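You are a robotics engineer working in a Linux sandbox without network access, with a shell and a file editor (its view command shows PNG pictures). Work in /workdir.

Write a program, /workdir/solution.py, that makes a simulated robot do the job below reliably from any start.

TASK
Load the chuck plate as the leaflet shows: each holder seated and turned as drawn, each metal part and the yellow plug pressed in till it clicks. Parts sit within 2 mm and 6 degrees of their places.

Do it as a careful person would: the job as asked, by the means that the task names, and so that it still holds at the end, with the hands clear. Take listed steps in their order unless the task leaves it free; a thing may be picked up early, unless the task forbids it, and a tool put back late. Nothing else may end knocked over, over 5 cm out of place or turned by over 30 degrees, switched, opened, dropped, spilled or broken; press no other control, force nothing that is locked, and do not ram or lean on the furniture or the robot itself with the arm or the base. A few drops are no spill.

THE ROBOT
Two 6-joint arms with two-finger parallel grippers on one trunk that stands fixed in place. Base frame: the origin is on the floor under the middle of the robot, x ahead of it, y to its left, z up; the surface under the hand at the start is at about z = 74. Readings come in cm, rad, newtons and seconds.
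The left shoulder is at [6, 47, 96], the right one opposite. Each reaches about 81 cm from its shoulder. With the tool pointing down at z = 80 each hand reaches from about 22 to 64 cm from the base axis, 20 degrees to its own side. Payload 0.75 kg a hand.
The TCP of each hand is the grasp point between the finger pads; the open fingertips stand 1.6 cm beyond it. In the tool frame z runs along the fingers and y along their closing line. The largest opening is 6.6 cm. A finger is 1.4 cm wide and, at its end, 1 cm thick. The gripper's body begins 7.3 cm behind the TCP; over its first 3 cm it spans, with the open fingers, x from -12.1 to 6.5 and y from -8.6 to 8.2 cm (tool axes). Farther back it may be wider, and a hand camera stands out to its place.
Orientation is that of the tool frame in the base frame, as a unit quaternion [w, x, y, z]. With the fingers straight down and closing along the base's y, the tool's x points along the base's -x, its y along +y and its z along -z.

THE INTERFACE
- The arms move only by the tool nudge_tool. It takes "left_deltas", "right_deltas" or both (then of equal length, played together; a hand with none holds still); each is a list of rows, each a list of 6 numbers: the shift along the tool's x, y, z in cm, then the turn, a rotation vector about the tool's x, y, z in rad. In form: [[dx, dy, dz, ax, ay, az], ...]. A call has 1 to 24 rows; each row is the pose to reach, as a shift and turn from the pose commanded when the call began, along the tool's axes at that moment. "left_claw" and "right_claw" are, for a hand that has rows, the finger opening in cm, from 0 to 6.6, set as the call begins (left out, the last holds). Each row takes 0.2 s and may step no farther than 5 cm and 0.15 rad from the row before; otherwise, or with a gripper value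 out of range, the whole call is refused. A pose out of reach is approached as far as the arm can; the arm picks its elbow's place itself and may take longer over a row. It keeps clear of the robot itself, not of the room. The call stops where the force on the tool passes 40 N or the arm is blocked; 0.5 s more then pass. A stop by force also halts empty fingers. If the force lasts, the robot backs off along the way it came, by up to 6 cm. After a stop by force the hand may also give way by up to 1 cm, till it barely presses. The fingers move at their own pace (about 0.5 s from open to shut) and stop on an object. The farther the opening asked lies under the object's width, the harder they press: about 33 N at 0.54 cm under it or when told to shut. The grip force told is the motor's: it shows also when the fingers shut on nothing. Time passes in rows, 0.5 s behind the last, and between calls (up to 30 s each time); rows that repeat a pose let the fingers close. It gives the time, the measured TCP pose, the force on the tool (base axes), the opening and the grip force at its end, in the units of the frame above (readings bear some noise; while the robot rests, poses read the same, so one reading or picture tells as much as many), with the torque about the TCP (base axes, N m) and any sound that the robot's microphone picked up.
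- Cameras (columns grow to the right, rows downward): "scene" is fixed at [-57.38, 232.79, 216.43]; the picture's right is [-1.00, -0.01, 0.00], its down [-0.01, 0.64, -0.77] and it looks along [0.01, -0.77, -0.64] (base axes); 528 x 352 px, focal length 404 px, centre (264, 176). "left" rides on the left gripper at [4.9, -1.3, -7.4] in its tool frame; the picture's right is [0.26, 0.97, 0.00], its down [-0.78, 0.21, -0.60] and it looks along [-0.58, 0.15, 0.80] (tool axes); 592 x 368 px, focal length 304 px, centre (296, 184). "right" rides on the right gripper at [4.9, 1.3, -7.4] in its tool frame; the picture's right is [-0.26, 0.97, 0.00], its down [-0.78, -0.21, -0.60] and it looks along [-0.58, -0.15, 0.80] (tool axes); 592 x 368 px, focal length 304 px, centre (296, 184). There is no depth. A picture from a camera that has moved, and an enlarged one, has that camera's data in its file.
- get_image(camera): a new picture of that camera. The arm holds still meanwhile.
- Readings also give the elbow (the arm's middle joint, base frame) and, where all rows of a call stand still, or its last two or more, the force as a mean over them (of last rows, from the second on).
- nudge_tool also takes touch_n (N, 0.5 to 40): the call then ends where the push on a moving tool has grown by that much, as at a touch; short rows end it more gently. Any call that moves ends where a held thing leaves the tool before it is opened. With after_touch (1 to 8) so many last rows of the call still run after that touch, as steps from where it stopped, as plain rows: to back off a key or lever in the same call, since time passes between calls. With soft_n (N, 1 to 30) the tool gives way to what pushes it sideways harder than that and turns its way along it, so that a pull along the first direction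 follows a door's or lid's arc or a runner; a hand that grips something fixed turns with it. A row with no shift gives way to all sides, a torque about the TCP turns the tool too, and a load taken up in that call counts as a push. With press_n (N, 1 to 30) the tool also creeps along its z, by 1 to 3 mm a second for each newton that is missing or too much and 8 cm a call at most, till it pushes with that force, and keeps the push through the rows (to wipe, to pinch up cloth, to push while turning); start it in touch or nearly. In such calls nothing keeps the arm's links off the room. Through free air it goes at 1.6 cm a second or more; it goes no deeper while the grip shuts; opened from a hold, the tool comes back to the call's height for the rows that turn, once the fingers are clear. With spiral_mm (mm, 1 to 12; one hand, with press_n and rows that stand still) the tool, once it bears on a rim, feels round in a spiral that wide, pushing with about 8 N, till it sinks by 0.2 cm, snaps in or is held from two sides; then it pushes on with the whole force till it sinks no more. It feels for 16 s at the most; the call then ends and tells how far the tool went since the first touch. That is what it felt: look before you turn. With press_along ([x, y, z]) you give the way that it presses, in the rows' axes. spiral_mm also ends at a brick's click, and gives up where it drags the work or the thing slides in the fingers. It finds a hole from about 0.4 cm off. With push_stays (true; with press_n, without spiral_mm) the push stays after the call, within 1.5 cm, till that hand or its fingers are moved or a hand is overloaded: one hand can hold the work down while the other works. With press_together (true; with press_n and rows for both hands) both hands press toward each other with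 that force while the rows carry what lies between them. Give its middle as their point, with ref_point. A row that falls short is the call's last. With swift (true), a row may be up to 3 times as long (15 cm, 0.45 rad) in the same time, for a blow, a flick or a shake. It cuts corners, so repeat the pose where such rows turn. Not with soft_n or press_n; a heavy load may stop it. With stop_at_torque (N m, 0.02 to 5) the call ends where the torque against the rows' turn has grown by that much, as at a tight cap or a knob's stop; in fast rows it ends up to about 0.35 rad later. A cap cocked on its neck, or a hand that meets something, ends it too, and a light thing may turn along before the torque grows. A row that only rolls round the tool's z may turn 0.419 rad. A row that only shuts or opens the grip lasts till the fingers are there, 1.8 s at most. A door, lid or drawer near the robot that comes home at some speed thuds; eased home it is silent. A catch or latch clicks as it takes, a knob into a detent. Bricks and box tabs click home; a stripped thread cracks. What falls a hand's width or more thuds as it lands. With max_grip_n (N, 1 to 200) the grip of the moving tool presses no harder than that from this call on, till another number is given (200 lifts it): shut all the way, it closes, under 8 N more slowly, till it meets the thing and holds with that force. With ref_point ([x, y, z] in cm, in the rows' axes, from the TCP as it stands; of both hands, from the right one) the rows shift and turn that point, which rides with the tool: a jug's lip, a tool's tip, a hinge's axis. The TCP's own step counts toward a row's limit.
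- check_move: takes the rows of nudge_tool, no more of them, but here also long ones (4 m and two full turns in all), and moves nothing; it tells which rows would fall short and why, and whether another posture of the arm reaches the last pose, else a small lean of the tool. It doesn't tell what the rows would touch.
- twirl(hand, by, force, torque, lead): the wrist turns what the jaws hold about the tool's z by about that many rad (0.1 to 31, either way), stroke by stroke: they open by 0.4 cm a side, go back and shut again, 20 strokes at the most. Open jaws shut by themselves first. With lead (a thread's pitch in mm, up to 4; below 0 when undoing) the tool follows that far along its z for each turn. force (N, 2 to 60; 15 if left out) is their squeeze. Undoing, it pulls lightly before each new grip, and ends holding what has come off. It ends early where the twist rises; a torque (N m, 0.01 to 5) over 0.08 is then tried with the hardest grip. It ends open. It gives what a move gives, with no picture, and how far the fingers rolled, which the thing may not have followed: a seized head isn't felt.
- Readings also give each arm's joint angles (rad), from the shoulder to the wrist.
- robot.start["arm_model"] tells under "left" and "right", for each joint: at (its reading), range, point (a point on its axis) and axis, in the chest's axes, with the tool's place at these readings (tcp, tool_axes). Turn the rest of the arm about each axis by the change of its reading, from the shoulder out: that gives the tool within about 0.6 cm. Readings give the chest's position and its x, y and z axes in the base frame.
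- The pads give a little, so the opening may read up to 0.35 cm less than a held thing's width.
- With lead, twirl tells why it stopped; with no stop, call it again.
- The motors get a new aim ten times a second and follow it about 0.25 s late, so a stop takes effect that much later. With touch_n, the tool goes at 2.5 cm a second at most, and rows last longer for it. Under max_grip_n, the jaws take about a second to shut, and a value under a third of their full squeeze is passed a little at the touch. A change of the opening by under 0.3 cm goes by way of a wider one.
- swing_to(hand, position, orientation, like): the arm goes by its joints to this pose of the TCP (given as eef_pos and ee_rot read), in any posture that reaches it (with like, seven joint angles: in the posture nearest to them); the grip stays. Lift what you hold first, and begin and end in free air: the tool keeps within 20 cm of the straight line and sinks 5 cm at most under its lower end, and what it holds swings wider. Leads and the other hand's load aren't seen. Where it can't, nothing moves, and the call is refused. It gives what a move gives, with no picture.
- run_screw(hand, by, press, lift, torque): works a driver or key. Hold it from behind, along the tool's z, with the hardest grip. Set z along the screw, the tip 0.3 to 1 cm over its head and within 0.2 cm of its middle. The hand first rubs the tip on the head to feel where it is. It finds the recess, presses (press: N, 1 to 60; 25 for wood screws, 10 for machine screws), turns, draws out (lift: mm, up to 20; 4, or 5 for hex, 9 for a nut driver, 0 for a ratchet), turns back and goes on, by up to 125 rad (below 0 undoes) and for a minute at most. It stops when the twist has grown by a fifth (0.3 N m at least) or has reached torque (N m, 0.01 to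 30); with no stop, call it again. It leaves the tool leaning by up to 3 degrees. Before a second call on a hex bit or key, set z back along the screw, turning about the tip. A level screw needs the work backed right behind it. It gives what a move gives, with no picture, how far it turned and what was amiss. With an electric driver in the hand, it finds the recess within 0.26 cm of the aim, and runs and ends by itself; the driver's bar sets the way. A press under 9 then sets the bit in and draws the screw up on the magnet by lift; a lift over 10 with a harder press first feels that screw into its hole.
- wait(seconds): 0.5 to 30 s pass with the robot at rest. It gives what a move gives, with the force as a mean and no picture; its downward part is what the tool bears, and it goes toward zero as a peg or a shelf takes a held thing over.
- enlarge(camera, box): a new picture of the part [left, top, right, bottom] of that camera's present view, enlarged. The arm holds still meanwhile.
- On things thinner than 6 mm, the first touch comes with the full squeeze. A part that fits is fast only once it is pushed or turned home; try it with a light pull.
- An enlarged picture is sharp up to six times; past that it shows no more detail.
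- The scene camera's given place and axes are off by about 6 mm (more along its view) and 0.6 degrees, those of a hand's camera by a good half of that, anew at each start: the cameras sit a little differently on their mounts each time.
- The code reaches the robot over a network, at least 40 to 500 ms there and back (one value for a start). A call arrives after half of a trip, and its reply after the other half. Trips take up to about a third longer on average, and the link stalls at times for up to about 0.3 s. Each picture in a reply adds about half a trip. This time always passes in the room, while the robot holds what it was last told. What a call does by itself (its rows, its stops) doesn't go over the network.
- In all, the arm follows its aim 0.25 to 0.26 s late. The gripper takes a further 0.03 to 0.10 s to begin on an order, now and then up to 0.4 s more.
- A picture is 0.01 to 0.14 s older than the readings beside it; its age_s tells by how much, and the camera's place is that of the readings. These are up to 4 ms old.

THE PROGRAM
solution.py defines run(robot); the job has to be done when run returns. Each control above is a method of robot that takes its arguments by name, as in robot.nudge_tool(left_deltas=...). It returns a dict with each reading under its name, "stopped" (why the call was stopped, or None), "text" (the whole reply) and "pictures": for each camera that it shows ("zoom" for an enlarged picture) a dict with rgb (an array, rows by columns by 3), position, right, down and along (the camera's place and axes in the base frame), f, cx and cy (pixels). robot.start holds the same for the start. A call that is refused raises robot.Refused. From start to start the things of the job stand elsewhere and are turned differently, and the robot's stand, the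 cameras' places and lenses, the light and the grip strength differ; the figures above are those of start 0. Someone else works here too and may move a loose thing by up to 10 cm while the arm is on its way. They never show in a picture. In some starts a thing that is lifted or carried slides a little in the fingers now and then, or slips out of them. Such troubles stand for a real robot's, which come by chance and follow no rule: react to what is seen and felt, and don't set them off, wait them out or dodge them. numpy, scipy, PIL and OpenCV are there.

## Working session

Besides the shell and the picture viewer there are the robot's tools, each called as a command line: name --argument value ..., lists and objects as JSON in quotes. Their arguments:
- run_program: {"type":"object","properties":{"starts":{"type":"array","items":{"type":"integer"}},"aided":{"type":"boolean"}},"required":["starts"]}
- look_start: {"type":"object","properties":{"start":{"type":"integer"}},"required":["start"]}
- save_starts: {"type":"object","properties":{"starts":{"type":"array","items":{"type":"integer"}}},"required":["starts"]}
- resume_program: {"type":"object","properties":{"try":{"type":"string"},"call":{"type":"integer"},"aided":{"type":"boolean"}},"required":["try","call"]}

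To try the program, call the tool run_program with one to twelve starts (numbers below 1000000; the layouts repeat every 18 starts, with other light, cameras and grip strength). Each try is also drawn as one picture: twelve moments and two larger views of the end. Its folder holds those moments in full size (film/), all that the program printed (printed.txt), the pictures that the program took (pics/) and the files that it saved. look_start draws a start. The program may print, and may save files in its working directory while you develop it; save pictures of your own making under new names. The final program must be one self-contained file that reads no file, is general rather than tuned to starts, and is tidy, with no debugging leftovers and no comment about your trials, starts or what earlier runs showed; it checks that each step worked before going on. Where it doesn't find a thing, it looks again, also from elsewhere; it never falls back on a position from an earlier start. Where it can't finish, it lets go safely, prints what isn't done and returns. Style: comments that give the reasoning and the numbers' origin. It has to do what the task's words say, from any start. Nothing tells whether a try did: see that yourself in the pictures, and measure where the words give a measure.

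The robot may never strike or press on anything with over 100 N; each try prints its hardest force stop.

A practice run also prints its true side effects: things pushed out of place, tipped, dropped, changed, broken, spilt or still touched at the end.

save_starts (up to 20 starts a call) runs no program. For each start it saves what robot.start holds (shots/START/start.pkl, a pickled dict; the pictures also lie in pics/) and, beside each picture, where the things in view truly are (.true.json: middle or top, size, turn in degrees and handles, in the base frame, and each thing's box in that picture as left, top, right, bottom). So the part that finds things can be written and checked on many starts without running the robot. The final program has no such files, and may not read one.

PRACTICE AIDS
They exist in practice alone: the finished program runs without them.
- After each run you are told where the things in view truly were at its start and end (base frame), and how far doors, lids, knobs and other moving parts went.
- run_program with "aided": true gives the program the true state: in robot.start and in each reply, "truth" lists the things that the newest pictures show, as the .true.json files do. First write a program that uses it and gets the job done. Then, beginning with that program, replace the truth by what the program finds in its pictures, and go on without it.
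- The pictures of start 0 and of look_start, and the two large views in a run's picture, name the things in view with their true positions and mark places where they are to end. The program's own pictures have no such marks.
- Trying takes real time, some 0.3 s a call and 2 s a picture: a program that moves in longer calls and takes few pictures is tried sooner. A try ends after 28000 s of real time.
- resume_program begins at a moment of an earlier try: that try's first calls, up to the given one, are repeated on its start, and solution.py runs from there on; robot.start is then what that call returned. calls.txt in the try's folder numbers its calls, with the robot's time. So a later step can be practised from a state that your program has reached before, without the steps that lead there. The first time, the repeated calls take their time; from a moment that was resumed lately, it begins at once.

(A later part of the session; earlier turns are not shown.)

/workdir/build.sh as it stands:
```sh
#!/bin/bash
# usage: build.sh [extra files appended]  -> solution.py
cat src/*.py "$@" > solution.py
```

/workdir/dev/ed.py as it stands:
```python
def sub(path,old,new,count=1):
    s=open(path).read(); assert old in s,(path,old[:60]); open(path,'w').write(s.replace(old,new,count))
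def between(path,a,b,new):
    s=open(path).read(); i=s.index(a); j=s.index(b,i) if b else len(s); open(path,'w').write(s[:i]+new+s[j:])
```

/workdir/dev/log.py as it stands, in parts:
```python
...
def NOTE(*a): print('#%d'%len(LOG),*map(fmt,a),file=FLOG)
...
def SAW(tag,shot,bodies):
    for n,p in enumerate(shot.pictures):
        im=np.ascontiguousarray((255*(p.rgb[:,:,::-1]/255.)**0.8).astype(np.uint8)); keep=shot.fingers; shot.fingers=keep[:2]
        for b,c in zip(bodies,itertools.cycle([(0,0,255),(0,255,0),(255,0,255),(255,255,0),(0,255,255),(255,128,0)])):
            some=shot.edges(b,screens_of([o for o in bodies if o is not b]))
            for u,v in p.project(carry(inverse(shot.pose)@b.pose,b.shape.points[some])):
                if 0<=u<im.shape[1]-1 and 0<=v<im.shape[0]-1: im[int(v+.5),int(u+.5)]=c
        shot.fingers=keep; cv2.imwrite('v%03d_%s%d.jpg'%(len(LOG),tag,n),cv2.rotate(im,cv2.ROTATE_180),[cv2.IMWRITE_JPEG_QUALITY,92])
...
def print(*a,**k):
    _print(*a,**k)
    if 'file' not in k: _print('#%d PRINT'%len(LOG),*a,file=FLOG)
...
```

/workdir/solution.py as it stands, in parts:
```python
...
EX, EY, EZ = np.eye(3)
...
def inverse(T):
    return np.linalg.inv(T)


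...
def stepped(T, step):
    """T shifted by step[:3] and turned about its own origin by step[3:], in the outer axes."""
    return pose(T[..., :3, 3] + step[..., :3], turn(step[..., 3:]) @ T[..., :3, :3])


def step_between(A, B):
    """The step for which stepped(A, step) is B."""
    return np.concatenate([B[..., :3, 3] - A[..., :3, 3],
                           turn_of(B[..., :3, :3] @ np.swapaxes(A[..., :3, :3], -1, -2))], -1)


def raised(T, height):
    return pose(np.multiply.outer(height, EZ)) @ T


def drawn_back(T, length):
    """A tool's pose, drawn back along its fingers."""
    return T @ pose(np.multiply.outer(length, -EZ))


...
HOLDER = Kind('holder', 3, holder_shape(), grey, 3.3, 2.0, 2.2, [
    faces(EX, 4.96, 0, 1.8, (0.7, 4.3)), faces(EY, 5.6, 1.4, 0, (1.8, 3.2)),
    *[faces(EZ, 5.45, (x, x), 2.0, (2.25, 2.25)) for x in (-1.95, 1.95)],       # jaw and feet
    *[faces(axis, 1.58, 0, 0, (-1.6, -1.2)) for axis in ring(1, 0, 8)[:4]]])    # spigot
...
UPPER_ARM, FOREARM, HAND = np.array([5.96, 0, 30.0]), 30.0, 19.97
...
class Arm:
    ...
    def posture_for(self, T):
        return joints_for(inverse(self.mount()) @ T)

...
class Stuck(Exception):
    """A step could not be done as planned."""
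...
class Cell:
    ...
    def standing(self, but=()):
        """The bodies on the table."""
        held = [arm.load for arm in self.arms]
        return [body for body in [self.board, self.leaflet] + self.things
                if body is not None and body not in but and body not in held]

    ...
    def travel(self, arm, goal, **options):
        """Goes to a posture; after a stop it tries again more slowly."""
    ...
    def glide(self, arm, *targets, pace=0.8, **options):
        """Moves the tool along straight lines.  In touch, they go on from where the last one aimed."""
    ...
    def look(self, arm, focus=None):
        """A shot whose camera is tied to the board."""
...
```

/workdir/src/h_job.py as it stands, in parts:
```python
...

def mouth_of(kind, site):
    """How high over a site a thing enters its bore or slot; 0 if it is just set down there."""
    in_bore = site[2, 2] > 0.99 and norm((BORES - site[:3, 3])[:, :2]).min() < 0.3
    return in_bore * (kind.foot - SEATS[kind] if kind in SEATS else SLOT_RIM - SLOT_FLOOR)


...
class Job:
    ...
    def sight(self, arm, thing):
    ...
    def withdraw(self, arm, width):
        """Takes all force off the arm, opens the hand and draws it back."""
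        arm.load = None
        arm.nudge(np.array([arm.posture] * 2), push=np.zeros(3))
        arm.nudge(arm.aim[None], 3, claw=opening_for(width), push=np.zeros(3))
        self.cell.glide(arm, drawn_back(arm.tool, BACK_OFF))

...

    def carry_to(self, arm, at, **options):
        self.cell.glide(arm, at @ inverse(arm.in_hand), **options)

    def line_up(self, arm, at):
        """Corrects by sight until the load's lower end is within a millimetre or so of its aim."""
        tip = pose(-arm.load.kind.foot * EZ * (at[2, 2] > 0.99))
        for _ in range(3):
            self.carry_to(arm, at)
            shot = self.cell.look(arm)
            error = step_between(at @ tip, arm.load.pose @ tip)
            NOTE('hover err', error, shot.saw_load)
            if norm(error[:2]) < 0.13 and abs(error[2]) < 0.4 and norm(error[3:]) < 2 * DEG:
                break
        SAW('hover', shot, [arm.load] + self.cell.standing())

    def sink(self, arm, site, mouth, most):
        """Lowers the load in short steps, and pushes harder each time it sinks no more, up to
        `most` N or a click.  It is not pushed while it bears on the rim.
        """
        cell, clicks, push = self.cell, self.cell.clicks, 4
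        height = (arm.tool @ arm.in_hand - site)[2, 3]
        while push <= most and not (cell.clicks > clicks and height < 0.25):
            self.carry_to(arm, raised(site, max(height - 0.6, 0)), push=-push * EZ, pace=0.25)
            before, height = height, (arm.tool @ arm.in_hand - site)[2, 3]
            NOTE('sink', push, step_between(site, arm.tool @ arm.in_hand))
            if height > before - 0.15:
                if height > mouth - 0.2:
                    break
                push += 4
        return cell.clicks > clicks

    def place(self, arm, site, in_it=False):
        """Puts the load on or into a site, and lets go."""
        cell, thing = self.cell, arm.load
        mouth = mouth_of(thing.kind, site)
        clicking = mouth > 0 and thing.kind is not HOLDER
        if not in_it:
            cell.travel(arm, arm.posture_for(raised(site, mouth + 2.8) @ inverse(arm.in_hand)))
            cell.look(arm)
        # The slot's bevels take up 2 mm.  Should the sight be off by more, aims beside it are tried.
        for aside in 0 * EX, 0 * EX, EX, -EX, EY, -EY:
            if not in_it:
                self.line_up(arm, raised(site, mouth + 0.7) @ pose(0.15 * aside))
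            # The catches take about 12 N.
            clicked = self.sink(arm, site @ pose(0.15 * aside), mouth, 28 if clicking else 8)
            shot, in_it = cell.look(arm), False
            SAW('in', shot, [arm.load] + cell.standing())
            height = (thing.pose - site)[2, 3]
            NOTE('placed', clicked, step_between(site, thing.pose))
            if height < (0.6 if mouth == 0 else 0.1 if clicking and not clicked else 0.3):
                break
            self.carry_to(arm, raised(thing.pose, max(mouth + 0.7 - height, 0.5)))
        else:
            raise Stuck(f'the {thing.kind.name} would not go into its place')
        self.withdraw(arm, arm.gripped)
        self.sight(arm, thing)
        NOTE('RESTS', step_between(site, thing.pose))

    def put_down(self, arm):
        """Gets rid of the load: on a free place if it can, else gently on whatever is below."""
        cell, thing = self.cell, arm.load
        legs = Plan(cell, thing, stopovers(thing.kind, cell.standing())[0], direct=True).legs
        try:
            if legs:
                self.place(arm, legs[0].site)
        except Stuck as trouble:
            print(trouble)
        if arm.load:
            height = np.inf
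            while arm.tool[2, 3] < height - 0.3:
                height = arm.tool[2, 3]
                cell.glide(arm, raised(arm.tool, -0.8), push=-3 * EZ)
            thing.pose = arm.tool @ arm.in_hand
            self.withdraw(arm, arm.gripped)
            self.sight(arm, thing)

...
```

```bash
cd /workdir && grep -v "reg \|refit " runs/027_start1/trace.txt | awk -F'[# ]' '$2>260' | grep -v " sink \|TEXT" | cut -c1-150 | sed 's/: the force on the tool.*//' | head -170
```

```text
#261    mv r 2 t551 q [0.91 0.8  1.12] off [-0.06 0.09 0.59|0.1 -0.2 0.1] F [-9.  0. 18.] b1.11 w 4.90 [ -0.  -0. -24.]
#262    mv r 2 t552 q [0.9  0.82 1.1 ] off [-0.05 0.05 0.61|0.5 -0.3 0.0] F [-10.  -1.  -2.] b1.11 w 4.90 [ -0.  -0. -28.]
#262 PRINT the right arm: stopped in row 2 (right hand)
#262 route right 14.32 5 112 burden [1.11 1.11]
#263    mv r 6 t557 q [0.89 0.66 1.11] off [0.11 0.07 0.62|0.4 -0.4 -0.0] F [-18.  -0. -10.] b1.14 w 4.90 
#264    mv r 14 t560 q [0.91 0.6  1.59] off [-0.02 -0.03 -1.29|-1.1 0.4 0.3] F [ 3. -1. -6.] b1.07 w 4.90 
#265    mv r 17 t562 q [0.91 0.59 1.65] off [0.51 12.31 -6.38|44.3 17.5 17.9] F [-7. -0. -4.] b1.06 w 4.90 
#265 STOPPED the right arm: stopped in row 4 (right hand)
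#265 route right 7.62 3 3 burden [1.06 1.11]
#266    mv r 16 t566 q [0.92 0.68 1.86] off [0.09 0.02 -0.00|-0.4 -0.1 0.3] F [ 3.  0. -6.] b1.01 w 4.90 
#267    mv r 16 t569 q [0.91 0.78 2.08] off [-0.10 -0.00 0.14|0.1 -0.0 -0.2] F [ 21.   0. -10.] b0.97 w 4.90 
#268    mv r 16 t573 q [0.78 0.69 1.98] off [0.06 -0.02 0.04|0.4 -0.3 0.0] F [15.  1. -9.] b0.96 w 4.90 
#269    mv r 16 t577 q [0.65 0.6  1.88] off [0.03 -0.02 0.25|0.8 -0.1 0.3] F [ 9. -1. -9.] b0.94 w 4.90 
#270    mv r 15 t580 q [0.76 0.67 1.56] off [-0.02 0.07 -0.48|0.1 -0.1 0.2] F [ 5. -0. -0.] b1.03 w 4.90 
#271    mv r 15 t584 q [0.89 0.69 1.24] off [0.12 0.12 -0.15|0.3 0.1 -0.2] F [ 1. -1. -2.] b1.11 w 4.90 
#273    mv r 9 t587 q [0.89 0.77 1.16] off [-0.03 0.19 -0.08|0.5 0.0 -0.1] F [21. -0. -4.] b1.11 w 4.90 
#274 hover err [-0.08 0.19 -0.10|-0.3 1.3 0.5] True
#275    mv r 2 t588 q [0.89 0.77 1.17] off [-0.07 0.11 -0.09|0.3 0.2 -0.2] F [18. -0. -6.] b1.11 w 4.90 
#276 hover err [-0.10 0.11 -0.06|-0.5 1.5 0.2] True
#277    mv r 2 t589 q [0.89 0.76 1.17] off [0.10 0.05 -0.00|0.2 -0.1 -0.2] F [22. -0. -6.] b1.11 w 4.90 
#278 hover err [0.07 0.04 0.03|-0.6 1.1 0.2] True
#279    mv r 13 t591 q [0.89 0.78 1.17] off [-0.23 -0.18 -0.36|-0.9 1.0 0.6] F [ 3.  0. -1.] b1.11 w 4.90 [-0. -0. -4.]
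#279 PRINT the right arm: stopped in row 5 (right hand)
#279 TROUBLE the right arm: stopped in row 5 (right hand)
#279 route right 11.16 4 87 burden [1.1  0.81]
#280    mv r 13 t598 q [0.88 0.56 1.18] off [0.21 0.09 1.75|1.0 -1.1 0.5] F [-26.  -0. -11.] b1.13 w 4.90 
#281    mv r 21 t603 q [0.94 0.8  2.09] off [-0.45 0.07 -2.31|-2.9 1.8 -0.5] F [12. -0. -7.] b0.97 w 4.90 
#282    mv r 17 t607 q [0.79 0.86 2.09] off [-0.16 -0.09 -1.01|-1.8 1.3 -0.5] F [28.  0. -7.] b0.92 w 4.90 
#283    mv r 17 t611 q [0.54 0.99 2.07] off [-0.11 -0.06 -0.11|0.0 -0.1 -0.3] F [23.  0. -3.] b0.83 w 4.90 
#284    mv r 12 t614 q [0.54 1.33 1.53] off [-0.18 0.10 -0.26|0.2 0.2 -0.0] F [11.  0. -4.] b0.85 w 4.90 
#285    mv r 12 t617 q [0.54 1.75 0.83] off [0.17 0.32 0.08|0.5 -0.5 0.4] F [ 14.  -0. -13.] b0.81 w 4.90 
#287    mv r 6 t619 q [0.59 1.77 0.79] off [-0.06 0.16 -0.14|0.4 0.2 0.0] F [ 2. -0. -1.] b0.82 w 4.90 
#288 hover err [-0.10 0.12 -0.13|0.2 0.3 -0.1] True
#289    mv r 2 t620 q [0.59 1.77 0.79] off [-0.13 -0.06 -0.20|-0.2 0.4 -0.1] F [  2.   0. -16.] b0.81 w 4.90 
#290 hover err [-0.13 -0.06 -0.15|-0.3 0.3 -0.2] True
#291    mv r 2 t621 q [0.59 1.76 0.79] off [-0.04 0.10 -0.02|0.4 0.1 0.3] F [  2.  -0. -15.] b0.82 w 4.90 
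#292 hover err [-0.04 0.13 -0.00|0.3 0.1 0.2] True
#293    mv r 5 t623 q [0.61 1.77 0.78] off [-0.13 -0.01 -0.03|-0.1 0.2 0.2] F [-9. -0.  5.] b0.82 w 4.90 [-0. -0. -4.]
#294    mv r 2 t624 q [0.6  1.77 0.78] off [-0.08 0.01 0.06|-0.1 0.1 0.1] F [-7. -1.  5.] b0.82 w 4.90 [-0. -0. -4.]
#295 placed False [-0.10 -0.01 0.08|-0.1 0.1 0.0]
#296    mv r 2 t626 q [0.61 1.76 0.78] off [-0.00 -0.00 0.01|-0.1 0.0 0.3] F [-1. -1. -2.] b0.58 w 4.90 [0. 0. 0.]
#297    mv r 1 t627 q [0.6  1.77 0.78] off [0.03 0.02 0.04|0.1 -0.1 -0.0] F [ 3. -0. -4.] b0.58 w 6.61 [0. 0. 0.]
#298    mv r 13 t630 q [0.47 1.76 0.91] off [0.10 0.20 0.24|0.1 -0.2 -0.2] F [ 3.  1. -7.] b0.56 w 6.61 
#299 RESTS [-0.03 0.02 0.03|0.2 0.0 0.3]
#299 PLAN comb 7.1 [r4.9 20>20 b0.81>1.12 e1.75>0.69@1,4]
#299 route right 1.21 1 1 burden [0.56 0.55]
#300    mv r 2 t632 q [0.42 1.75 0.95] off [-0.04 0.08 -0.03|0.2 -0.3 0.2] F [ 1.  1. -8.] b0.55 w 6.61 
#302    mv r 8 t636 q [0.5  1.75 0.87] off [0.11 -0.01 -0.11|-0.1 -0.1 0.1] F [1. 0. 5.] b0.56 w 6.61 
#304    mv r 6 t638 q [0.55 1.76 0.81] off [0.09 -0.03 -0.02|0.1 0.1 -0.4] F [ 2. -0.  4.] b0.57 w 6.61 
#304 tool err [0.05 -0.08 -0.00|0.1 -0.1 0.4]
#305    mv r 1 t640 q [0.54 1.76 0.82] off [-0.19 -0.12 -0.00|-0.3 0.3 0.3] F [  8.   1. -10.] b0.57 w 4.90 [0. 0. 0.]
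#306    mv r 13 t643 q [0.42 1.73 0.96] off [0.04 -0.01 -0.03|-0.1 -0.1 -0.1] F [  2.   0. -14.] b0.79 w 4.90 
#307 in hand True 4.90 [-0.05 0.03 -0.02|0.1 -0.1 -0.3]
#307 route right 6.37 2 3 burden [0.79 1.12]
#308    mv r 16 t647 q [0.69 0.92 1.31] off [-0.16 0.10 0.00|0.1 0.2 0.2] F [-22.  -0.  -9.] b1.02 w 4.90 
#309    mv r 16 t651 q [0.83 0.5  1.5 ] off [0.06 -0.03 -0.19|0.1 0.0 -0.0] F [-16.  -1. -10.] b1.07 w 4.90 
#310    mv r 7 t653 q [0.95 0.47 1.38] off [0.06 0.35 0.76|1.1 -0.8 -0.2] F [ 0. -0. -0.] b1.12 w 4.90 
#312    mv r 16 t657 q [0.96 0.56 1.32] off [-0.07 0.04 -0.33|-0.1 0.2 0.2] F [23. -0. -4.] b1.13 w 4.90 
#313 hover err [-0.07 0.03 -0.33|-0.1 0.5 0.2] True
#314    mv r 13 t658 q [0.96 0.57 1.32] off [-0.11 -0.18 -0.26|-0.8 0.5 0.2] F [-16.   1.  -5.] b1.12 w 4.90 [-0. -0. -4.]
#314 PRINT the right arm: stopped in row 3 (right hand)
#314 route right 1.28 1 1 burden [1.12 1.12]
#315    mv r 6 t660 q [0.97 0.45 1.4 ] off [0.20 0.12 0.11|0.2 -0.4 -0.5] F [-24.  -0.  -9.] b1.13 w 4.90 
#317    mv r 14 t662 q [0.98 0.51 1.37] off [-0.05 -0.02 -0.06|-0.3 0.1 -0.2] F [-0. -0. -3.] b1.13 w 4.90 
#317 PRINT the right arm: stopped in row 7 (right hand)
#317 route right 14.89 4 68 burden [1.13 1.12]
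#318    mv r 13 t667 q [0.98 0.48 1.36] off [0.06 0.16 0.21|0.5 -0.3 -0.2] F [-10.   0. -10.] b1.12 w 4.90 
#319    mv r 13 t668 q [0.98 0.49 1.37] off [3.65 -0.98 -13.09|-21.5 -29.9 -3.6] F [-22.   1.  -7.] b1.12 w 4.90 
#319 STOPPED the right arm: stopped in row 5 (right hand)
#319 route right 11.81 3 3 burden [1.12 1.12]
#320    mv r 18 t673 q [0.98 0.48 1.61] off [-0.03 -0.04 0.42|1.0 0.1 0.1] F [ 1.  1. -8.] b1.07 w 4.90 
#321    mv r 18 t677 q [1.01 0.47 1.84] off [0.29 0.40 -1.11|-1.3 0.8 -0.1] F [-8.  1. -9.] b1.03 w 4.90 
#322    mv r 18 t679 q [1.   0.46 1.86] off [-2.16 7.06 -6.07|-19.2 -16.4 -13.1] F [-23.  -0.  -8.] b1.03 w 4.90 
#322 STOPPED the right arm: stopped in row 5 (right hand)
#322 route right 11.55 3 5 burden [1.03 1.12]
#323    mv r 16 t683 q [1.01 0.43 1.96] off [0.00 -0.04 0.72|1.0 0.2 -0.4] F [-2.  0. -6.] b1.00 w 4.90 
#324    mv r 16 t684 q [1.01 0.49 1.98] off [-1.44 3.85 -3.41|-10.9 -7.9 -5.9] F [-19.   1.  -7.] b1.01 w 4.90 
#324 STOPPED the right arm: stopped in row 3 (right hand)
#324 PRINT the right arm: stopped in row 3 (right hand)
#324 TROUBLE the right arm: stopped in row 3 (right hand)
#324 route right 17.53 3 112 burden [1.01 0.8 ]
#325    mv r 5 t692 q [1.01 0.49 2.07] off [0.16 0.22 -0.08|-0.3 0.7 -0.4] F [ 0.  0. -8.] b1.00 w 4.90 
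#326    mv r 19 t696 q [0.84 0.68 2.01] off [-0.14 -0.31 0.31|1.0 -0.1 0.0] F [32.  0. -5.] b0.96 w 4.90 
#327    mv r 19 t701 q [0.7  0.82 1.93] off [-0.07 -0.22 0.28|0.4 -0.2 0.6] F [29. -1. -4.] b0.92 w 4.90 
#328    mv r 19 t705 q [0.53 1.02 1.83] off [-0.01 -0.10 0.10|0.4 -0.1 0.4] F [24.  0. -3.] b0.86 w 4.90 
#329    mv r 19 t710 q [0.22 1.37 1.66] off [0.01 -0.00 0.04|0.1 -0.1 0.3] F [18.  0. -2.] b0.71 w 4.90 
#330    mv r 19 t714 q [-0.12  1.74  1.47] off [0.14 -0.16 0.13|-0.2 -0.5 -0.0] F [13. -1. -2.] b0.52 w 4.90 
#331    mv r 16 t718 q [0.49 1.73 0.87] off [0.40 0.21 0.17|0.2 -0.7 0.0] F [-2.  2. -1.] b0.81 w 4.90 
#333    mv r 6 t720 q [0.53 1.75 0.82] off [0.07 -0.19 -0.02|-0.2 -0.1 0.2] F [ 1.  0. -1.] b0.81 w 4.90 
#334 hover err [0.05 -0.18 -0.01|-0.0 0.0 0.4] True
#335    mv r 2 t721 q [0.53 1.75 0.83] off [-0.00 -0.20 -0.05|-0.1 0.1 -0.1] F [-12.  -1.  -3.] b0.81 w 4.90 
#336 hover err [-0.01 -0.20 -0.04|-0.1 0.1 -0.1] True
#337    mv r 2 t722 q [0.53 1.74 0.83] off [0.14 -0.08 0.11|-0.1 -0.1 -0.3] F [-5.  1. -3.] b0.81 w 4.90 
#338 hover err [0.15 -0.09 0.11|-0.1 -0.1 -0.3] True
#339    mv r 5 t724 q [0.54 1.76 0.82] off [-0.19 -0.16 -0.15|-0.3 0.2 -0.0] F [0. 0. 2.] b0.81 w 4.90 [-0. -0. -4.]
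#340    mv r 3 t725 q [0.54 1.75 0.82] off [-0.17 -0.17 0.04|-0.2 0.3 -0.0] F [-15.   1.   7.] b0.81 w 4.90 [-0. -0. -4.]
#341 placed False [-0.16 -0.18 0.04|-0.3 0.2 -0.0]
#342    mv r 2 t726 q [0.54 1.76 0.82] off [0.00 0.01 0.01|-0.0 -0.1 -0.0] F [-5. -0. -0.] b0.57 w 4.90 [0. 0. 0.]
#343    mv r 1 t728 q [0.54 1.75 0.82] off [-0.06 -0.01 0.02|0.1 0.2 -0.0] F [-6.  0. -0.] b0.57 w 6.60 [0. 0. 0.]
#344    mv r 13 t731 q [0.42 1.73 0.97] off [0.10 0.15 0.07|0.1 0.1 -0.0] F [ 4. -1. -7.] b0.55 w 6.60 
#345 RESTS [-0.14 -0.15 0.04|-0.4 -0.4 -0.2]
#345 PLAN comb 7.1 [r4.9 19>20 b0.86>1.12 e1.53>0.69@1,4]
#345 route right 5.82 2 3 burden [0.55 0.62]
#346    mv r 21 t738 q [0.45 1.59 1.19] off [-0.21 -0.01 -0.10|-0.1 0.2 -0.1] F [-11.   0.  -1.] b0.57 w 6.60 
#347    mv r 21 t743 q [0.47 1.44 1.4 ] off [-0.06 0.01 -0.13|-0.2 0.2 -0.1] F [-13.  -1.  -1.] b0.59 w 6.60 
#348    mv r 4 t744 q [0.59 1.44 1.29] off [0.06 -0.08 0.09|0.1 0.1 0.3] F [-12.   0.   2.] b0.62 w 6.60 
#350    mv r 9 t747 q [0.63 1.5  1.19] off [-0.06 -0.16 -0.07|-0.1 0.2 -0.4] F [-1. -1.  4.] b0.62 w 6.60 
#352    mv r 6 t749 q [0.66 1.52 1.13] off [0.06 0.08 0.08|-0.0 -0.1 0.0] F [ 2. -1.  4.] b0.62 w 6.60 
#352 tool err [-0.04 -0.10 -0.07|0.0 0.1 -0.1]
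#353    mv r 1 t751 q [0.66 1.53 1.12] off [0.00 0.00 0.05|0.0 -0.2 -0.1] F [11. -1.  2.] b0.62 w 4.88 [0. 0. 0.]
#354    mv r 13 t754 q [0.55 1.5  1.25] off [-0.02 0.02 -0.06|0.0 0.1 -0.1] F [  3.  -0. -14.] b0.84 w 4.88 
#355 in hand True 4.88 [0.02 0.03 -0.00|0.1 -0.3 -0.1]
#355 route right 5.96 2 3 burden [0.84 1.12]
#356    mv r 15 t758 q [0.73 0.85 1.42] off [-0.11 0.03 -0.08|0.1 -0.2 0.1] F [-23.   1. -10.] b1.02 w 4.88 
#357    mv r 15 t762 q [0.86 0.44 1.53] off [0.02 0.23 -0.07|0.2 -0.4 0.2] F [ 8. -0. -2.] b1.08 w 4.88 
#358    mv r 7 t763 q [0.86 0.5  1.49] off [-1.35 -1.78 4.48|-1.3 0.6 1.2] F [ 3.  0. -3.] b1.08 w 4.88 
#358 STOPPED the right arm: stopped in row 3 (right hand)
#358 route right 1.34 1 1 burden [1.08 1.12]
#359    mv r 11 t766 q [1.01 0.42 1.41] off [0.23 0.37 -1.14|-0.1 0.1 -0.3] F [25.  1. -4.] b1.13 w 4.88 
#361    mv r 7 t767 q [1.01 0.45 1.41] off [-0.08 -0.13 -0.25|-1.0 -0.4 -0.6] F [-13.   0.  -4.] b1.13 w 4.88 
#361 PRINT the right arm: stopped in row 4 (right hand)
#361 route right 16.40 4 17 burden [1.13 1.12]
#362    mv r 12 t770 q [1.03 0.39 1.42] off [0.07 0.29 0.60|0.7 0.0 -0.2] F [-13.   0.  -8.] b1.13 w 4.88 
#363    mv r 12 t771 q [1.05 0.43 1.41] off [4.38 -1.03 -14.46|-22.4 -32.4 -3.7] F [-1.  0. -2.] b1.13 w 4.88 
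#363 STOPPED the right arm: stopped in row 3 (right hand)
#363 route right 22.25 4 70 burden [1.13 1.12]
#364    mv r 12 t776 q [1.04 0.4  1.42] off [-0.04 0.01 1.27|1.4 -0.2 0.1] F [-21.   0.  -6.] b1.12 w 4.88 
#365    mv r 12 t779 q [1.06 0.48 1.41] off [0.16 0.19 -2.21|-2.0 0.8 -0.1] F [-6.  0. -7.] b1.12 w 4.88 
#366    mv r 17 t780 q [1.06 0.53 1.42] off [2.56 7.01 -10.27|-16.4 -13.0 -19.6] F [-21.  -1.  -5.] b1.13 w 4.88 
#366 STOPPED the right arm: stopped in row 3 (right hand)
#366 PRINT no clear way for the right arm
#366 PRINT no clear way for the right arm
#366 TROUBLE no clear way for the right arm
#366 PRINT no clear way for the right arm
#367    mv r 5 t784 q [1.08 0.53 1.42] off [0.12 0.14 -0.20|0.1 0.4 -0.0] F [ 4.  1. -2.] b1.13 w 4.88 [-0. -0. -3.]
#368    mv r 5 t785 q [1.1  0.52 1.42] off [0.05 0.11 -0.29|0.1 0.1 0.0] F [-25.  -0.  -5.] b1.13 w 4.88 [-0. -0. -3.]
#369    mv r 5 t787 q [1.12 0.53 1.42] off [0.06 0.06 -0.37|0.2 0.0 0.0] F [-27.   1.  -4.] b1.14 w 4.88 [-0. -0. -3.]
#370    mv r 4 t788 q [1.13 0.53 1.42] off [0.02 0.08 -0.32|0.0 -0.1 -0.0] F [-2.  1. -2.] b1.14 w 4.88 [-0. -0. -3.]
#371    mv r 4 t790 q [1.17 0.52 1.42] off [0.09 0.09 -0.63|-0.2 0.4 0.1] F [-27.  -0.  -3.] b1.14 w 4.88 [-0. -0. -3.]
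#372    mv r 7 t792 q [1.19 0.5  1.42] off [0.14 0.21 -0.01|0.3 -0.3 -0.4] F [ 4.  1. -4.] b1.15 w 4.88 [-0. -0. -3.]
#373    mv r 5 t794 q [1.22 0.48 1.42] off [0.08 0.16 -0.16|0.3 0.1 -0.2] F [ 5.  0. -4.] b1.15 w 4.88 [-0. -0. -3.]
#374    mv r 7 t795 q [1.22 0.46 1.42] off [0.04 0.03 1.14|1.4 -0.7 -0.0] F [-30.  -0.   3.] b1.15 w 4.88 [-0. -0. -3.]
#375    mv r 2 t797 q [1.21 0.43 1.41] off [0.09 0.12 1.10|0.5 -2.0 -0.2] F [ 4. -1. -3.] b0.81 w 4.88 [0. 0. 0.]
#376    mv r 1 t798 q [1.21 0.39 1.41] off [0.08 0.02 1.82|1.5 0.2 0.0] F [-14.  -0.   2.] b0.81 w 6.57 [0. 0. 0.]
#377    mv r 15 t802 q [1.17 0.45 1.44] off [-0.04 -0.02 0.92|1.1 0.6 0.1] F [28.  1. -5.] b0.81 w 6.57 
#378    mv r 15 t806 q [1.13 0.55 1.51] off [-0.05 -0.01 -0.09|-0.1 -0.1 -0.1] F [19.  1. -4.] b0.80 w 6.57 
#379 PRINT the brass comb is not where it was
#379 TROUBLE the brass comb is not where it was
#379 route right 7.40 1 1 burden [0.8  0.22]
#380    mv r 16 t810 q [0.42 1.18 1.54] off [-0.03 -0.10 -0.03|0.1 0.1 -0.2] F [17. -1.  2.] b0.60 w 6.57 
#381    mv r 16 t814 q [-0.35  1.85  1.59] off [0.02 0.04 -0.20|0.1 0.4 0.2] F [8. 1. 6.] b0.22 w 6.57 
#381 route left 4.54 1 1 burden [0.22 0.53]
#382    mv l 20 t820 q [0.37 1.47 1.82] off [-0.03 0.26 -0.21|0.4 -0.0 -0.1] F [-13.  -0.  -2.] b0.53 w 6.59 
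#384 route left 4.04 1 1 burden [0.53 0.69]
#385    mv l 16 t825 q [0.55 1.17 1.78] off [-0.29 0.01 -0.01|0.1 0.1 -0.1] F [-15.   1.  -2.] b0.62 w 6.59 
#386    mv l 16 t829 q [0.73 0.86 1.75] off [-0.05 0.08 0.01|-0.0 0.2 -0.1] F [-20.   1.  -2.] b0.70 w 6.59 
#388 route left 6.67 2 3 burden [0.69 0.27]
#389    mv l 4 t833 q [0.62 0.85 1.87] off [-0.03 -0.14 0.01|-0.1 0.0 -0.3] F [ 9. -0. -2.] b0.66 w 6.59 
#390    mv l 17 t837 q [-0.24  2.02  1.38] off [-0.04 0.06 0.29|-0.2 -0.1 0.1] F [10.  1.  4.] b0.27 w 6.59 
#392 route left 16.80 3 29 burden [0.26 0.26]
#393    mv l 5 t842 q [-0.49  2.03  1.63] off [-0.03 0.08 -0.21|0.4 -0.1 -0.2] F [ 1. -0. -5.] b0.15 w 6.59 
#394    mv l 17 t846 q [-0.52  2.23  1.56] off [0.02 0.06 0.19|-0.6 -0.4 -0.2] F [3. 0. 4.] b0.12 w 6.59 
#395    mv l 17 t850 q [-0.54  2.41  1.49] off [0.03 0.09 0.13|0.1 -0.3 0.5] F [5. 0. 4.] b0.10 w 6.59 
#396    mv l 7 t852 q [-0.12  2.41  1.09] off [-0.09 -0.13 -0.25|-0.2 0.4 -0.5] F [-6.  0. -0.] b0.26 w 6.59 
#398 found []
#398 route left 4.79 1 1 burden [0.26 0.58]
#399    mv l 20 t875 q [0.35 1.63 0.49] off [-0.05 -0.01 -0.18|0.3 0.3 0.1] F [-12.   1.   1.] b0.58 w 6.59 
#400 route left 3.28 1 1 burden [0.58 0.52]
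#401    mv l 15 t880 q [0.28 1.71 0.97] off [0.05 -0.11 -0.04|0.1 0.0 0.1] F [13. -1. -3.] b0.52 w 6.59 
#402 route left 2.39 1 1 burden [0.52 0.63]
```

```bash
cd /workdir && for k in 13 3 1; do echo == $k; grep "PLAN\| sink \|placed\|RESTS" runs/027_start$k/trace.txt | awk '/PLAN/{printf "\n%s\n   ",$0; next} /sink/{gsub(/\[/,"");split($6,a,"|"); printf "%s:%s ",$3,a[1]; next} {printf "\n   %s",$0}' | head -32 | cut -c1-200; done
```

```text
== 13

#36 PLAN lder 4.2 [l5.0 0>0 b0.82>0.85 e1.31>1.16@1,14]
   
#90 PLAN lder 5.4 [l5.6 25>20 b0.86>0.81 e1.36>1.41@1,14]
   4:4.28 4:3.28 4:2.55 4:1.88 4:1.14 4:0.28 4:0.07 4:0.06 8:0.06 
   #120 placed False [-0.06 0.04 0.05|0.1 -0.0 0.2]
   #124 RESTS [-0.04 0.04 0.01|0.4 -0.2 0.2]
#124 PLAN lder 8.1 [r5.6 30>30 b0.97>0.73 e0.86>1.73@1,4]
   4:3.85 4:2.91 4:2.22 4:1.57 4:0.69 4:-0.03 4:-0.03 8:-0.04 
   #150 placed False [0.01 -0.05 0.09|-0.1 0.0 0.1]
   #154 RESTS [0.01 0.04 -0.02|0.4 -0.1 0.5]
#154 PLAN lder 29.6 [l5.0 20>20 b0.85>0.71 e1.39>1.80@3,25L; l5.0 30>60 b0.87>1.00 e0.88>0.86@16,4U; r5.0 30>30 b0.92>0.54 e1.06>2.17@1,-14]
   4:0.07 4:0.06 
   #176 placed False [-0.03 0.17 0.05|0.3 0.2 -0.2]
   #180 RESTS [0.00 0.11 0.07|0.2 0.3 -0.2]
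#180 PLAN lder 20.1 [l5.0 30>60 b0.87>1.00 e0.87>0.85@16,4U; r5.0 30>30 b0.92>0.54 e1.06>2.17@1,-14]
   4:3.32 4:2.30 4:0.93 4:0.09 4:0.08 8:0.08 
   #210 placed False [0.03 -0.04 0.00|-0.4 0.0 0.0]
   #215 RESTS [0.02 -0.08 -0.00|0.0 -0.0 -0.8]
#215 PLAN lder 5.4 [r5.0 30>30 b0.92>0.54 e1.07>2.17@1,-14]
   4:4.15 4:3.28 4:2.51 4:1.77 4:0.98 4:0.17 4:-0.00 4:-0.00 8:-0.02 
   #244 placed False [0.00 -0.00 0.02|0.3 0.1 -0.4]
   #248 RESTS [-0.01 0.02 -0.07|0.7 0.3 -0.2]
#248 PLAN unch 4.5 [r4.9 10>10 b0.43>0.69 e2.44>1.77@1,-14]
   4:2.23 4:1.42 4:0.60 4:0.05 4:-0.04 
   #268 placed True [-0.05 -0.05 -0.00|0.2 0.1 -0.0]
   #272 RESTS [-0.01 0.01 -0.07|0.8 0.0 -0.2]
#272 PLAN comb 6.0 [r4.9 20>20 b0.60>0.87 e2.25>1.56@1,4]
   4:2.05 4:1.18 4:0.30 4:0.13 4:0.14 8:0.09 12:0.01 
   #294 placed True [-0.06 -0.02 0.04|0.1 -0.2 0.4]
   #298 RESTS [-0.02 -0.01 0.01|-0.0 -0.6 0.3]
#298 PLAN lock 4.4 [r2.5 10>10 b0.84>0.91 e1.26>0.85@1,14]
== 3

#35 PLAN lder 4.4 [l5.0 11>10 b0.90>0.74 e1.03>1.58@1,14]
   4:4.01 4:3.07 4:2.27 4:1.54 4:0.73 4:0.02 4:0.00 8:0.00 
   #62 placed False [-0.04 0.03 -0.00|-0.1 -0.0 -0.1]
   #66 RESTS [-0.06 0.04 0.00|-0.3 0.4 -0.2]
#66 PLAN lder 4.6 [l5.0 10>10 b0.92>0.88 e0.90>1.08@1,4]
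   4:4.02 4:2.97 4:2.12 4:1.25 4:0.44 4:-0.04 4:-0.13 8:-0.13 
   #95 placed False [-0.06 0.04 -0.06|0.4 0.2 0.3]
   #99 RESTS [-0.09 0.03 -0.07|0.8 1.4 -0.1]
#99 PLAN lder 6.8 [r5.0 20>20 b0.94>0.60 e1.01>1.99@1,-14]
   4:4.16 4:3.36 4:2.71 4:2.10 4:1.47 4:0.77 4:0.16 4:0.08 8:0.06 
   #125 placed False [-0.03 -0.04 0.03|0.2 0.2 0.0]
   #129 RESTS [-0.03 0.00 -0.05|0.6 0.1 -0.1]
#129 PLAN unch 5.5 [r4.9 21>20 b0.95>0.67 e1.47>1.97@1,-14]
   4:2.16 4:1.27 4:0.52 4:0.07 4:0.06 8:0.05 12:-0.01 
   #151 placed True [-0.03 -0.04 0.01|0.4 0.3 -0.3]
   #155 RESTS [0.01 -0.01 -0.02|-0.0 -0.7 0.2]
#155 PLAN lock 5.4 [r2.5 30>30 b0.80>0.92 e1.49>1.02@1,14]
   4:1.85 4:1.14 4:1.14 8:1.13 12:1.14 16:1.13 20:1.12 24:1.11 28:1.11 
   #180 placed False [-0.01 -0.32 1.20|-1.1 0.1 0.2]4:1.77 4:1.21 4:1.20 8:1.19 12:1.19 16:1.18 20:1.17 24:1.17 28:1.14 
   #195 placed False [-0.04 -0.34 1.20|-1.2 0.0 0.0]4:1.70 4:1.21 4:0.42 4:0.06 
   #203 placed True [-0.01 -0.08 0.04|-2.1 0.5 0.1]
   #207 RESTS [0.01 0.03 -0.01|0.1 0.4 -0.1]
#207 PLAN comb 5.3 [r4.9 19>20 b0.45>0.95 e2.48>1.34@1,4]
   4:2.30 4:1.28 4:0.38 4:0.12 4:0.11 8:0.00 
   #231 placed True [-0.02 -0.04 0.03|-0.4 -0.1 -0.0]
   #235 RESTS [0.01 0.03 -0.06|-0.2 0.0 -0.1]
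#235 PLAN plug 6.5 [r2.2 3>0 b0.57>0.64 e1.75>1.47@1,-4]
   4:1.52 4:0.62 4:-0.01 4:-0.00 8:-0.01 12:-0.10 
   #258 placed True [-0.03 -0.04 -0.11|-0.9 0.4 0.2]
   #262 RESTS [-0.01 -0.04 -0.13|-1.1 -0.0 0.2]
== 1

#40 PLAN lder 4.3 [l5.0 10>10 b0.88>0.74 e1.17>1.58@1,4]
   4:4.08 4:3.22 4:2.48 4:1.78 4:1.02 4:0.28 4:-0.01 4:-0.04 8:-0.04 
   #65 placed False [0.01 0.04 -0.08|-0.0 -0.4 0.1]
   #69 RESTS [0.01 0.02 -0.05|-0.1 -0.3 0.2]
#69 PLAN lder 6.9 [l5.0 29>30 b0.94>0.58 e0.89>2.09@1,14]
   4:4.13 4:3.18 4:2.42 4:1.50 4:0.72 4:0.03 4:0.02 8:-0.01 
   #92 placed False [0.01 0.11 0.04|0.9 0.6 0.5]
   #96 RESTS [-0.04 0.00 -0.05|-0.7 1.5 0.0]
#96 PLAN lder 7.2 [l5.0 30>30 b0.97>0.93 e0.95>1.10@1,-14]
   4:3.83 4:2.82 4:2.06 4:1.16 4:0.32 4:0.10 4:0.09 8:0.09 
   #125 placed False [-0.03 0.04 0.05|-0.5 0.0 0.2]
   #129 RESTS [-0.09 0.04 0.03|-0.5 0.5 -0.1]
#129 PLAN lock 13.2 [r2.5 30>30 b0.90>0.95 e1.26>1.02@9,-2U; l4.9 10>10 b0.93>0.67 e0.93>1.60@1,14]
   4:-0.03 4:-0.03 
   #148 placed False [-0.19 -0.09 0.00|-0.1 0.3 0.3]
   #152 RESTS [-0.16 -0.05 -0.04|0.3 -0.5 0.2]
#152 PLAN unch 10.3 [r4.9 10>10 b1.03>0.85 e1.07>1.50@1,-14]
   4:1.94 4:1.05 4:0.27 4:-0.05 
   #176 placed True [-0.03 0.02 -0.05|0.2 -0.0 -0.2]
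   #180 RESTS [-0.03 0.02 -0.20|-0.4 -0.2 -0.1]
#180 PLAN comb 7.2 [r4.9 30>30 b0.90>1.09 e1.63>0.99@1,4]
   4:2.40 4:1.26 4:1.15 8:1.14 12:1.14 16:1.11 20:1.07 24:0.83 24:0.12 24:-0.20 24:-0.27 28:-0.30 
   #208 placed False [-0.41 -0.04 1.15|0.1 2.0 -0.9]4:2.36 4:1.31 4:1.18 8:1.16 12:1.16 16:1.15 20:1.13 24:1.01 28:0.46 28:0.34 
   #224 placed False [-0.38 -0.01 1.20|0.3 0.6 0.3]4:2.10 4:1.18 4:1.17 8:1.17 12:1.17 16:1.16 20:1.16 24:1.14 28:1.13 
   #239 placed False [-0.22 0.05 1.24|-0.2 0.6 -0.2]4:1.93 4:1.15 4:1.10 8:1.09 12:1.08 16:1.07 20:1.06 24:1.06 4:0.06 4:0.05 
   #295 placed False [-0.10 -0.01 0.08|-0.1 0.1 0.0]
   #299 RESTS [-0.03 0.02 0.03|0.2 0.0 0.3]
#299 PLAN comb 7.1 [r4.9 20>20 b0.81>1.12 e1.75>0.69@1,4]
   4:0.06 4:0.04 
   #341 placed False [-0.16 -0.18 0.04|-0.3 0.2 -0.0]
   #345 RESTS [-0.14 -0.15 0.04|-0.4 -0.4 -0.2]
```

```bash
cd /workdir && cp -r src tmp/src_bak2 && cat > tmp/edit1.py <<'EOF'
exec(open('dev/ed.py').read())
between('src/h_job.py','    def carry_to(self','    def line_up','''    def carry_to(self, arm, *poses, **options):
        self.cell.glide(arm, *(poses @ inverse(arm.in_hand)), **options)

''')
between('src/h_job.py','    def sink(self','    def put_down','''    def sink(self, arm, site, most):
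        """Lowers the load in short steps; tells whether it clicked.

        The soft arm strays by a millimetre or two as it sinks, and a part has less play than that
        between the holder's cheeks.  So each step is aimed off by what the readings tell, and a
        load that lands on an edge is rubbed round lightly till it drops in.  Only once it is past
        all edges is it pushed, harder each time that it sinks no more, up to `most` N.
        """
        cell, clicks = self.cell, self.cell.clicks
        error, lead, push, rubs = (arm.tool @ arm.in_hand - site)[:3, 3], np.zeros(3), 0, 0
        reach = site[:3, 3] - drawn_back(arm.tool, HAND)[:3, 3]
        while push <= most and rubs < 5 and not (cell.clicks > clicks and error[2] < 0.25):
            rubbing = push > 0 and error[2] > LAST_EDGE
            asides = lead + (0.1 + 0.08 * rubs) * (site[:3, :3] @ np.c_[EY, EX, -EY, -EX, 0 * EX]).T
            asides = asides if rubbing else lead[None]
            # Steering is left to the wrist, whose friction is the least.
            aims = stepped(raised(site, max(error[2] - (0.2 if rubbing else 0.5), 0)),
                           np.c_[asides, np.cross(reach, asides) / (reach @ reach)])
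            self.carry_to(arm, *aims, push=-push * EZ, pace=0.15 if rubbing else 0.25)
            before, error = error, (arm.tool @ arm.in_hand - site)[:3, 3]
            NOTE('sink', push, step_between(site, arm.tool @ arm.in_hand), lead)
            stalled = error[2] > before[2] - 0.15
            if error[2] > LAST_EDGE:
                lead = np.clip(lead - 0.6 * error * [1, 1, 0], -0.4, 0.4)
                push, rubs = 3 * stalled, rubs + stalled
            else:
                lead, push = np.zeros(3), push + 4 * stalled
        return cell.clicks > clicks

    def place(self, arm, site, in_it=False):
        """Puts the load on or into a site, and lets go."""
        cell, thing, clicks = self.cell, arm.load, self.cell.clicks
        mouth = mouth_of(thing.kind, site)
        clicking = mouth > 0 and thing.kind is not HOLDER
        if not in_it:
            cell.travel(arm, arm.posture_for(raised(site, mouth + 2.8) @ inverse(arm.in_hand)))
            cell.look(arm)
        for attempt in range(6):
            height = (thing.pose - site)[2, 3]
            try:
                # Every other try goes on from where the last one ended, with what a look has told.
                if height > mouth + 0.3 or attempt % 2 == 0 and height > 0.3 and not in_it:
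                    self.line_up(arm, raised(site, mouth + 0.7))
                self.sink(arm, site, 28 if clicking else 8)             # the catches take about 12 N
            except Stopped as stop:
                print(stop)
            shot, in_it = cell.look(arm), False
            SAW('in', shot, [arm.load] + cell.standing())
            NOTE('placed', cell.clicks > clicks, step_between(site, thing.pose))
            if (thing.pose - site)[2, 3] < (0.3 if mouth else 0.6) and (
                    not clicking or cell.clicks > clicks or attempt >= 2):
                break
        else:
            raise Stuck(f'the {thing.kind.name} would not go into its place')
        self.withdraw(arm, arm.gripped)
        self.sight(arm, thing)
        NOTE('RESTS', step_between(site, thing.pose))

''')
sub('src/h_job.py','''def mouth_of(''','''# A part can land on a holder's cheeks, 1.16 cm short of its seat; nothing else stops that low.
LAST_EDGE = 0.9


def mouth_of(''')
sub('src/h_job.py','''        return cell.clicks > clicks

    def place''','''
    def place''')
sub('src/h_job.py','''"""Lowers the load in short steps; tells whether it clicked.''','''"""Lowers the load in short steps.''')
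sub('src/h_job.py','''is it pushed, harder each time that it sinks no more, up to `most` N.''','''is it pushed, harder each time that it sinks no more, to a click or `most` N.''')
EOF
python tmp/edit1.py && echo "RESUME='/workdir/runs/027_start1/cp_180.pkl'" > tmp/res.py && ./build.sh dev/log.py tmp/res.py && python -c "import ast;ast.parse(open('solution.py').read())" && grep -c stopped runs/027_start1/calls.txt; sed -n 178,183p runs/027_start1/calls.txt | cut -c1-150; awk -F'[# ]' '$2<=180' runs/027_start1/trace.txt | grep -c "stopped"
```

```text
0
178 434.9 s nudge_tool
179 438.1 s nudge_tool
180 438.1 s get_image
181 440.3 s nudge_tool
182 443.5 s nudge_tool
183 446.7 s nudge_tool
2
```

resume_program --try "027_start1" --call 180

```text
start 1: the program ran to its end; ended at 643 s after 108 calls; force stops 1, the hardest at 40 N; side effects: none; picture: runs/028_start1/film.png
truly, at the start (base frame, cm): sprung holder middle [57.8, 14.2, 79.0], turned -4.0 degrees; sprung holder middle [58.9, 5.7, 79.0], turned 56.0 degrees; sprung holder middle [60.6, 28.7, 79.0], turned -107.0 degrees; slit block middle [61.2, -21.1, 79.1], turned 143.0 degrees; brass comb middle [52.2, -21.5, 78.3], turned -108.0 degrees; dovetail punch middle [47.0, -5.7, 78.8], turned 74.0 degrees; blanking plug middle [33.8, -31.4, 76.0], turned -38.0 degrees; chuck plate middle [35.7, 5.0, 77.9], turned -90.0 degrees; chuck kit board middle [42.0, 3.0, 76.9], turned -90.0 degrees
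truly, at the end (base frame, cm): sprung holder middle [36.4, 18.5, 80.8], turned 0.0 degrees; sprung holder middle [36.5, -8.5, 80.8], turned 0.0 degrees; sprung holder middle [36.4, 9.5, 80.8], turned -90.0 degrees; slit block middle [36.4, 18.5, 88.5], turned -180.0 degrees; brass comb middle [36.4, 9.5, 86.7], turned -90.0 degrees; dovetail punch middle [36.4, -8.6, 87.3], turned 0.0 degrees; blanking plug middle [36.5, 0.5, 80.4], turned -31.0 degrees; blue parts case middle [34.0, -46.0, 74.8], turned -8.0 degrees; brown mailer left inner wall middle [38.1, -57.6, 74.1], turned to 0.0 degrees (shut 90.0, open 0.0); red parts case middle [48.0, -45.5, 74.8], turned 7.0 degrees; brown mailer left wall top middle [38.1, -60.7, 74.1], turned to 0.0 degrees (shut 90.0, open 0.0); brown mailer left outer wall middle [38.1, -64.0, 74.1], turned to -0.0 degrees (shut 90.0, open 0.0); brown mailer left front ear middle [30.1, -65.0, 74.1], turned to -0.0 degrees (shut 90.0, open 0.0); brown mailer left back ear middle [46.1, -64.9, 74.1], turned to 0.0 degrees (shut 90.0, open 0.0)
truly, parts that move: brown mailer left inner wall turns from 90 (shut) to 0 (open) degrees: 0 at the start, 0 to 0 on the way, 0 at the end; brown mailer left wall top turns from 90 (shut) to 0 (open) degrees: 0 at the start, 0 to 0 on the way, 0 at the end; brown mailer left outer wall turns from 90 (shut) to 0 (open) degrees: -0 at the start, -0 to -0 on the way, -0 at the end; brown mailer left front ear turns from 90 (shut) to 0 (open) degrees: -0 at the start, -0 to -0 on the way, -0 at the end; brown mailer left back ear turns from 90 (shut) to 0 (open) degrees: 0 at the start, 0 to 0 on the way, 0 at the end; brown mailer left lid wing turns from 90 (shut) to 0 (open) degrees: 0 at the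 start, 0 to 0 on the way, 0 at the end
The chuck plate is loaded.
```

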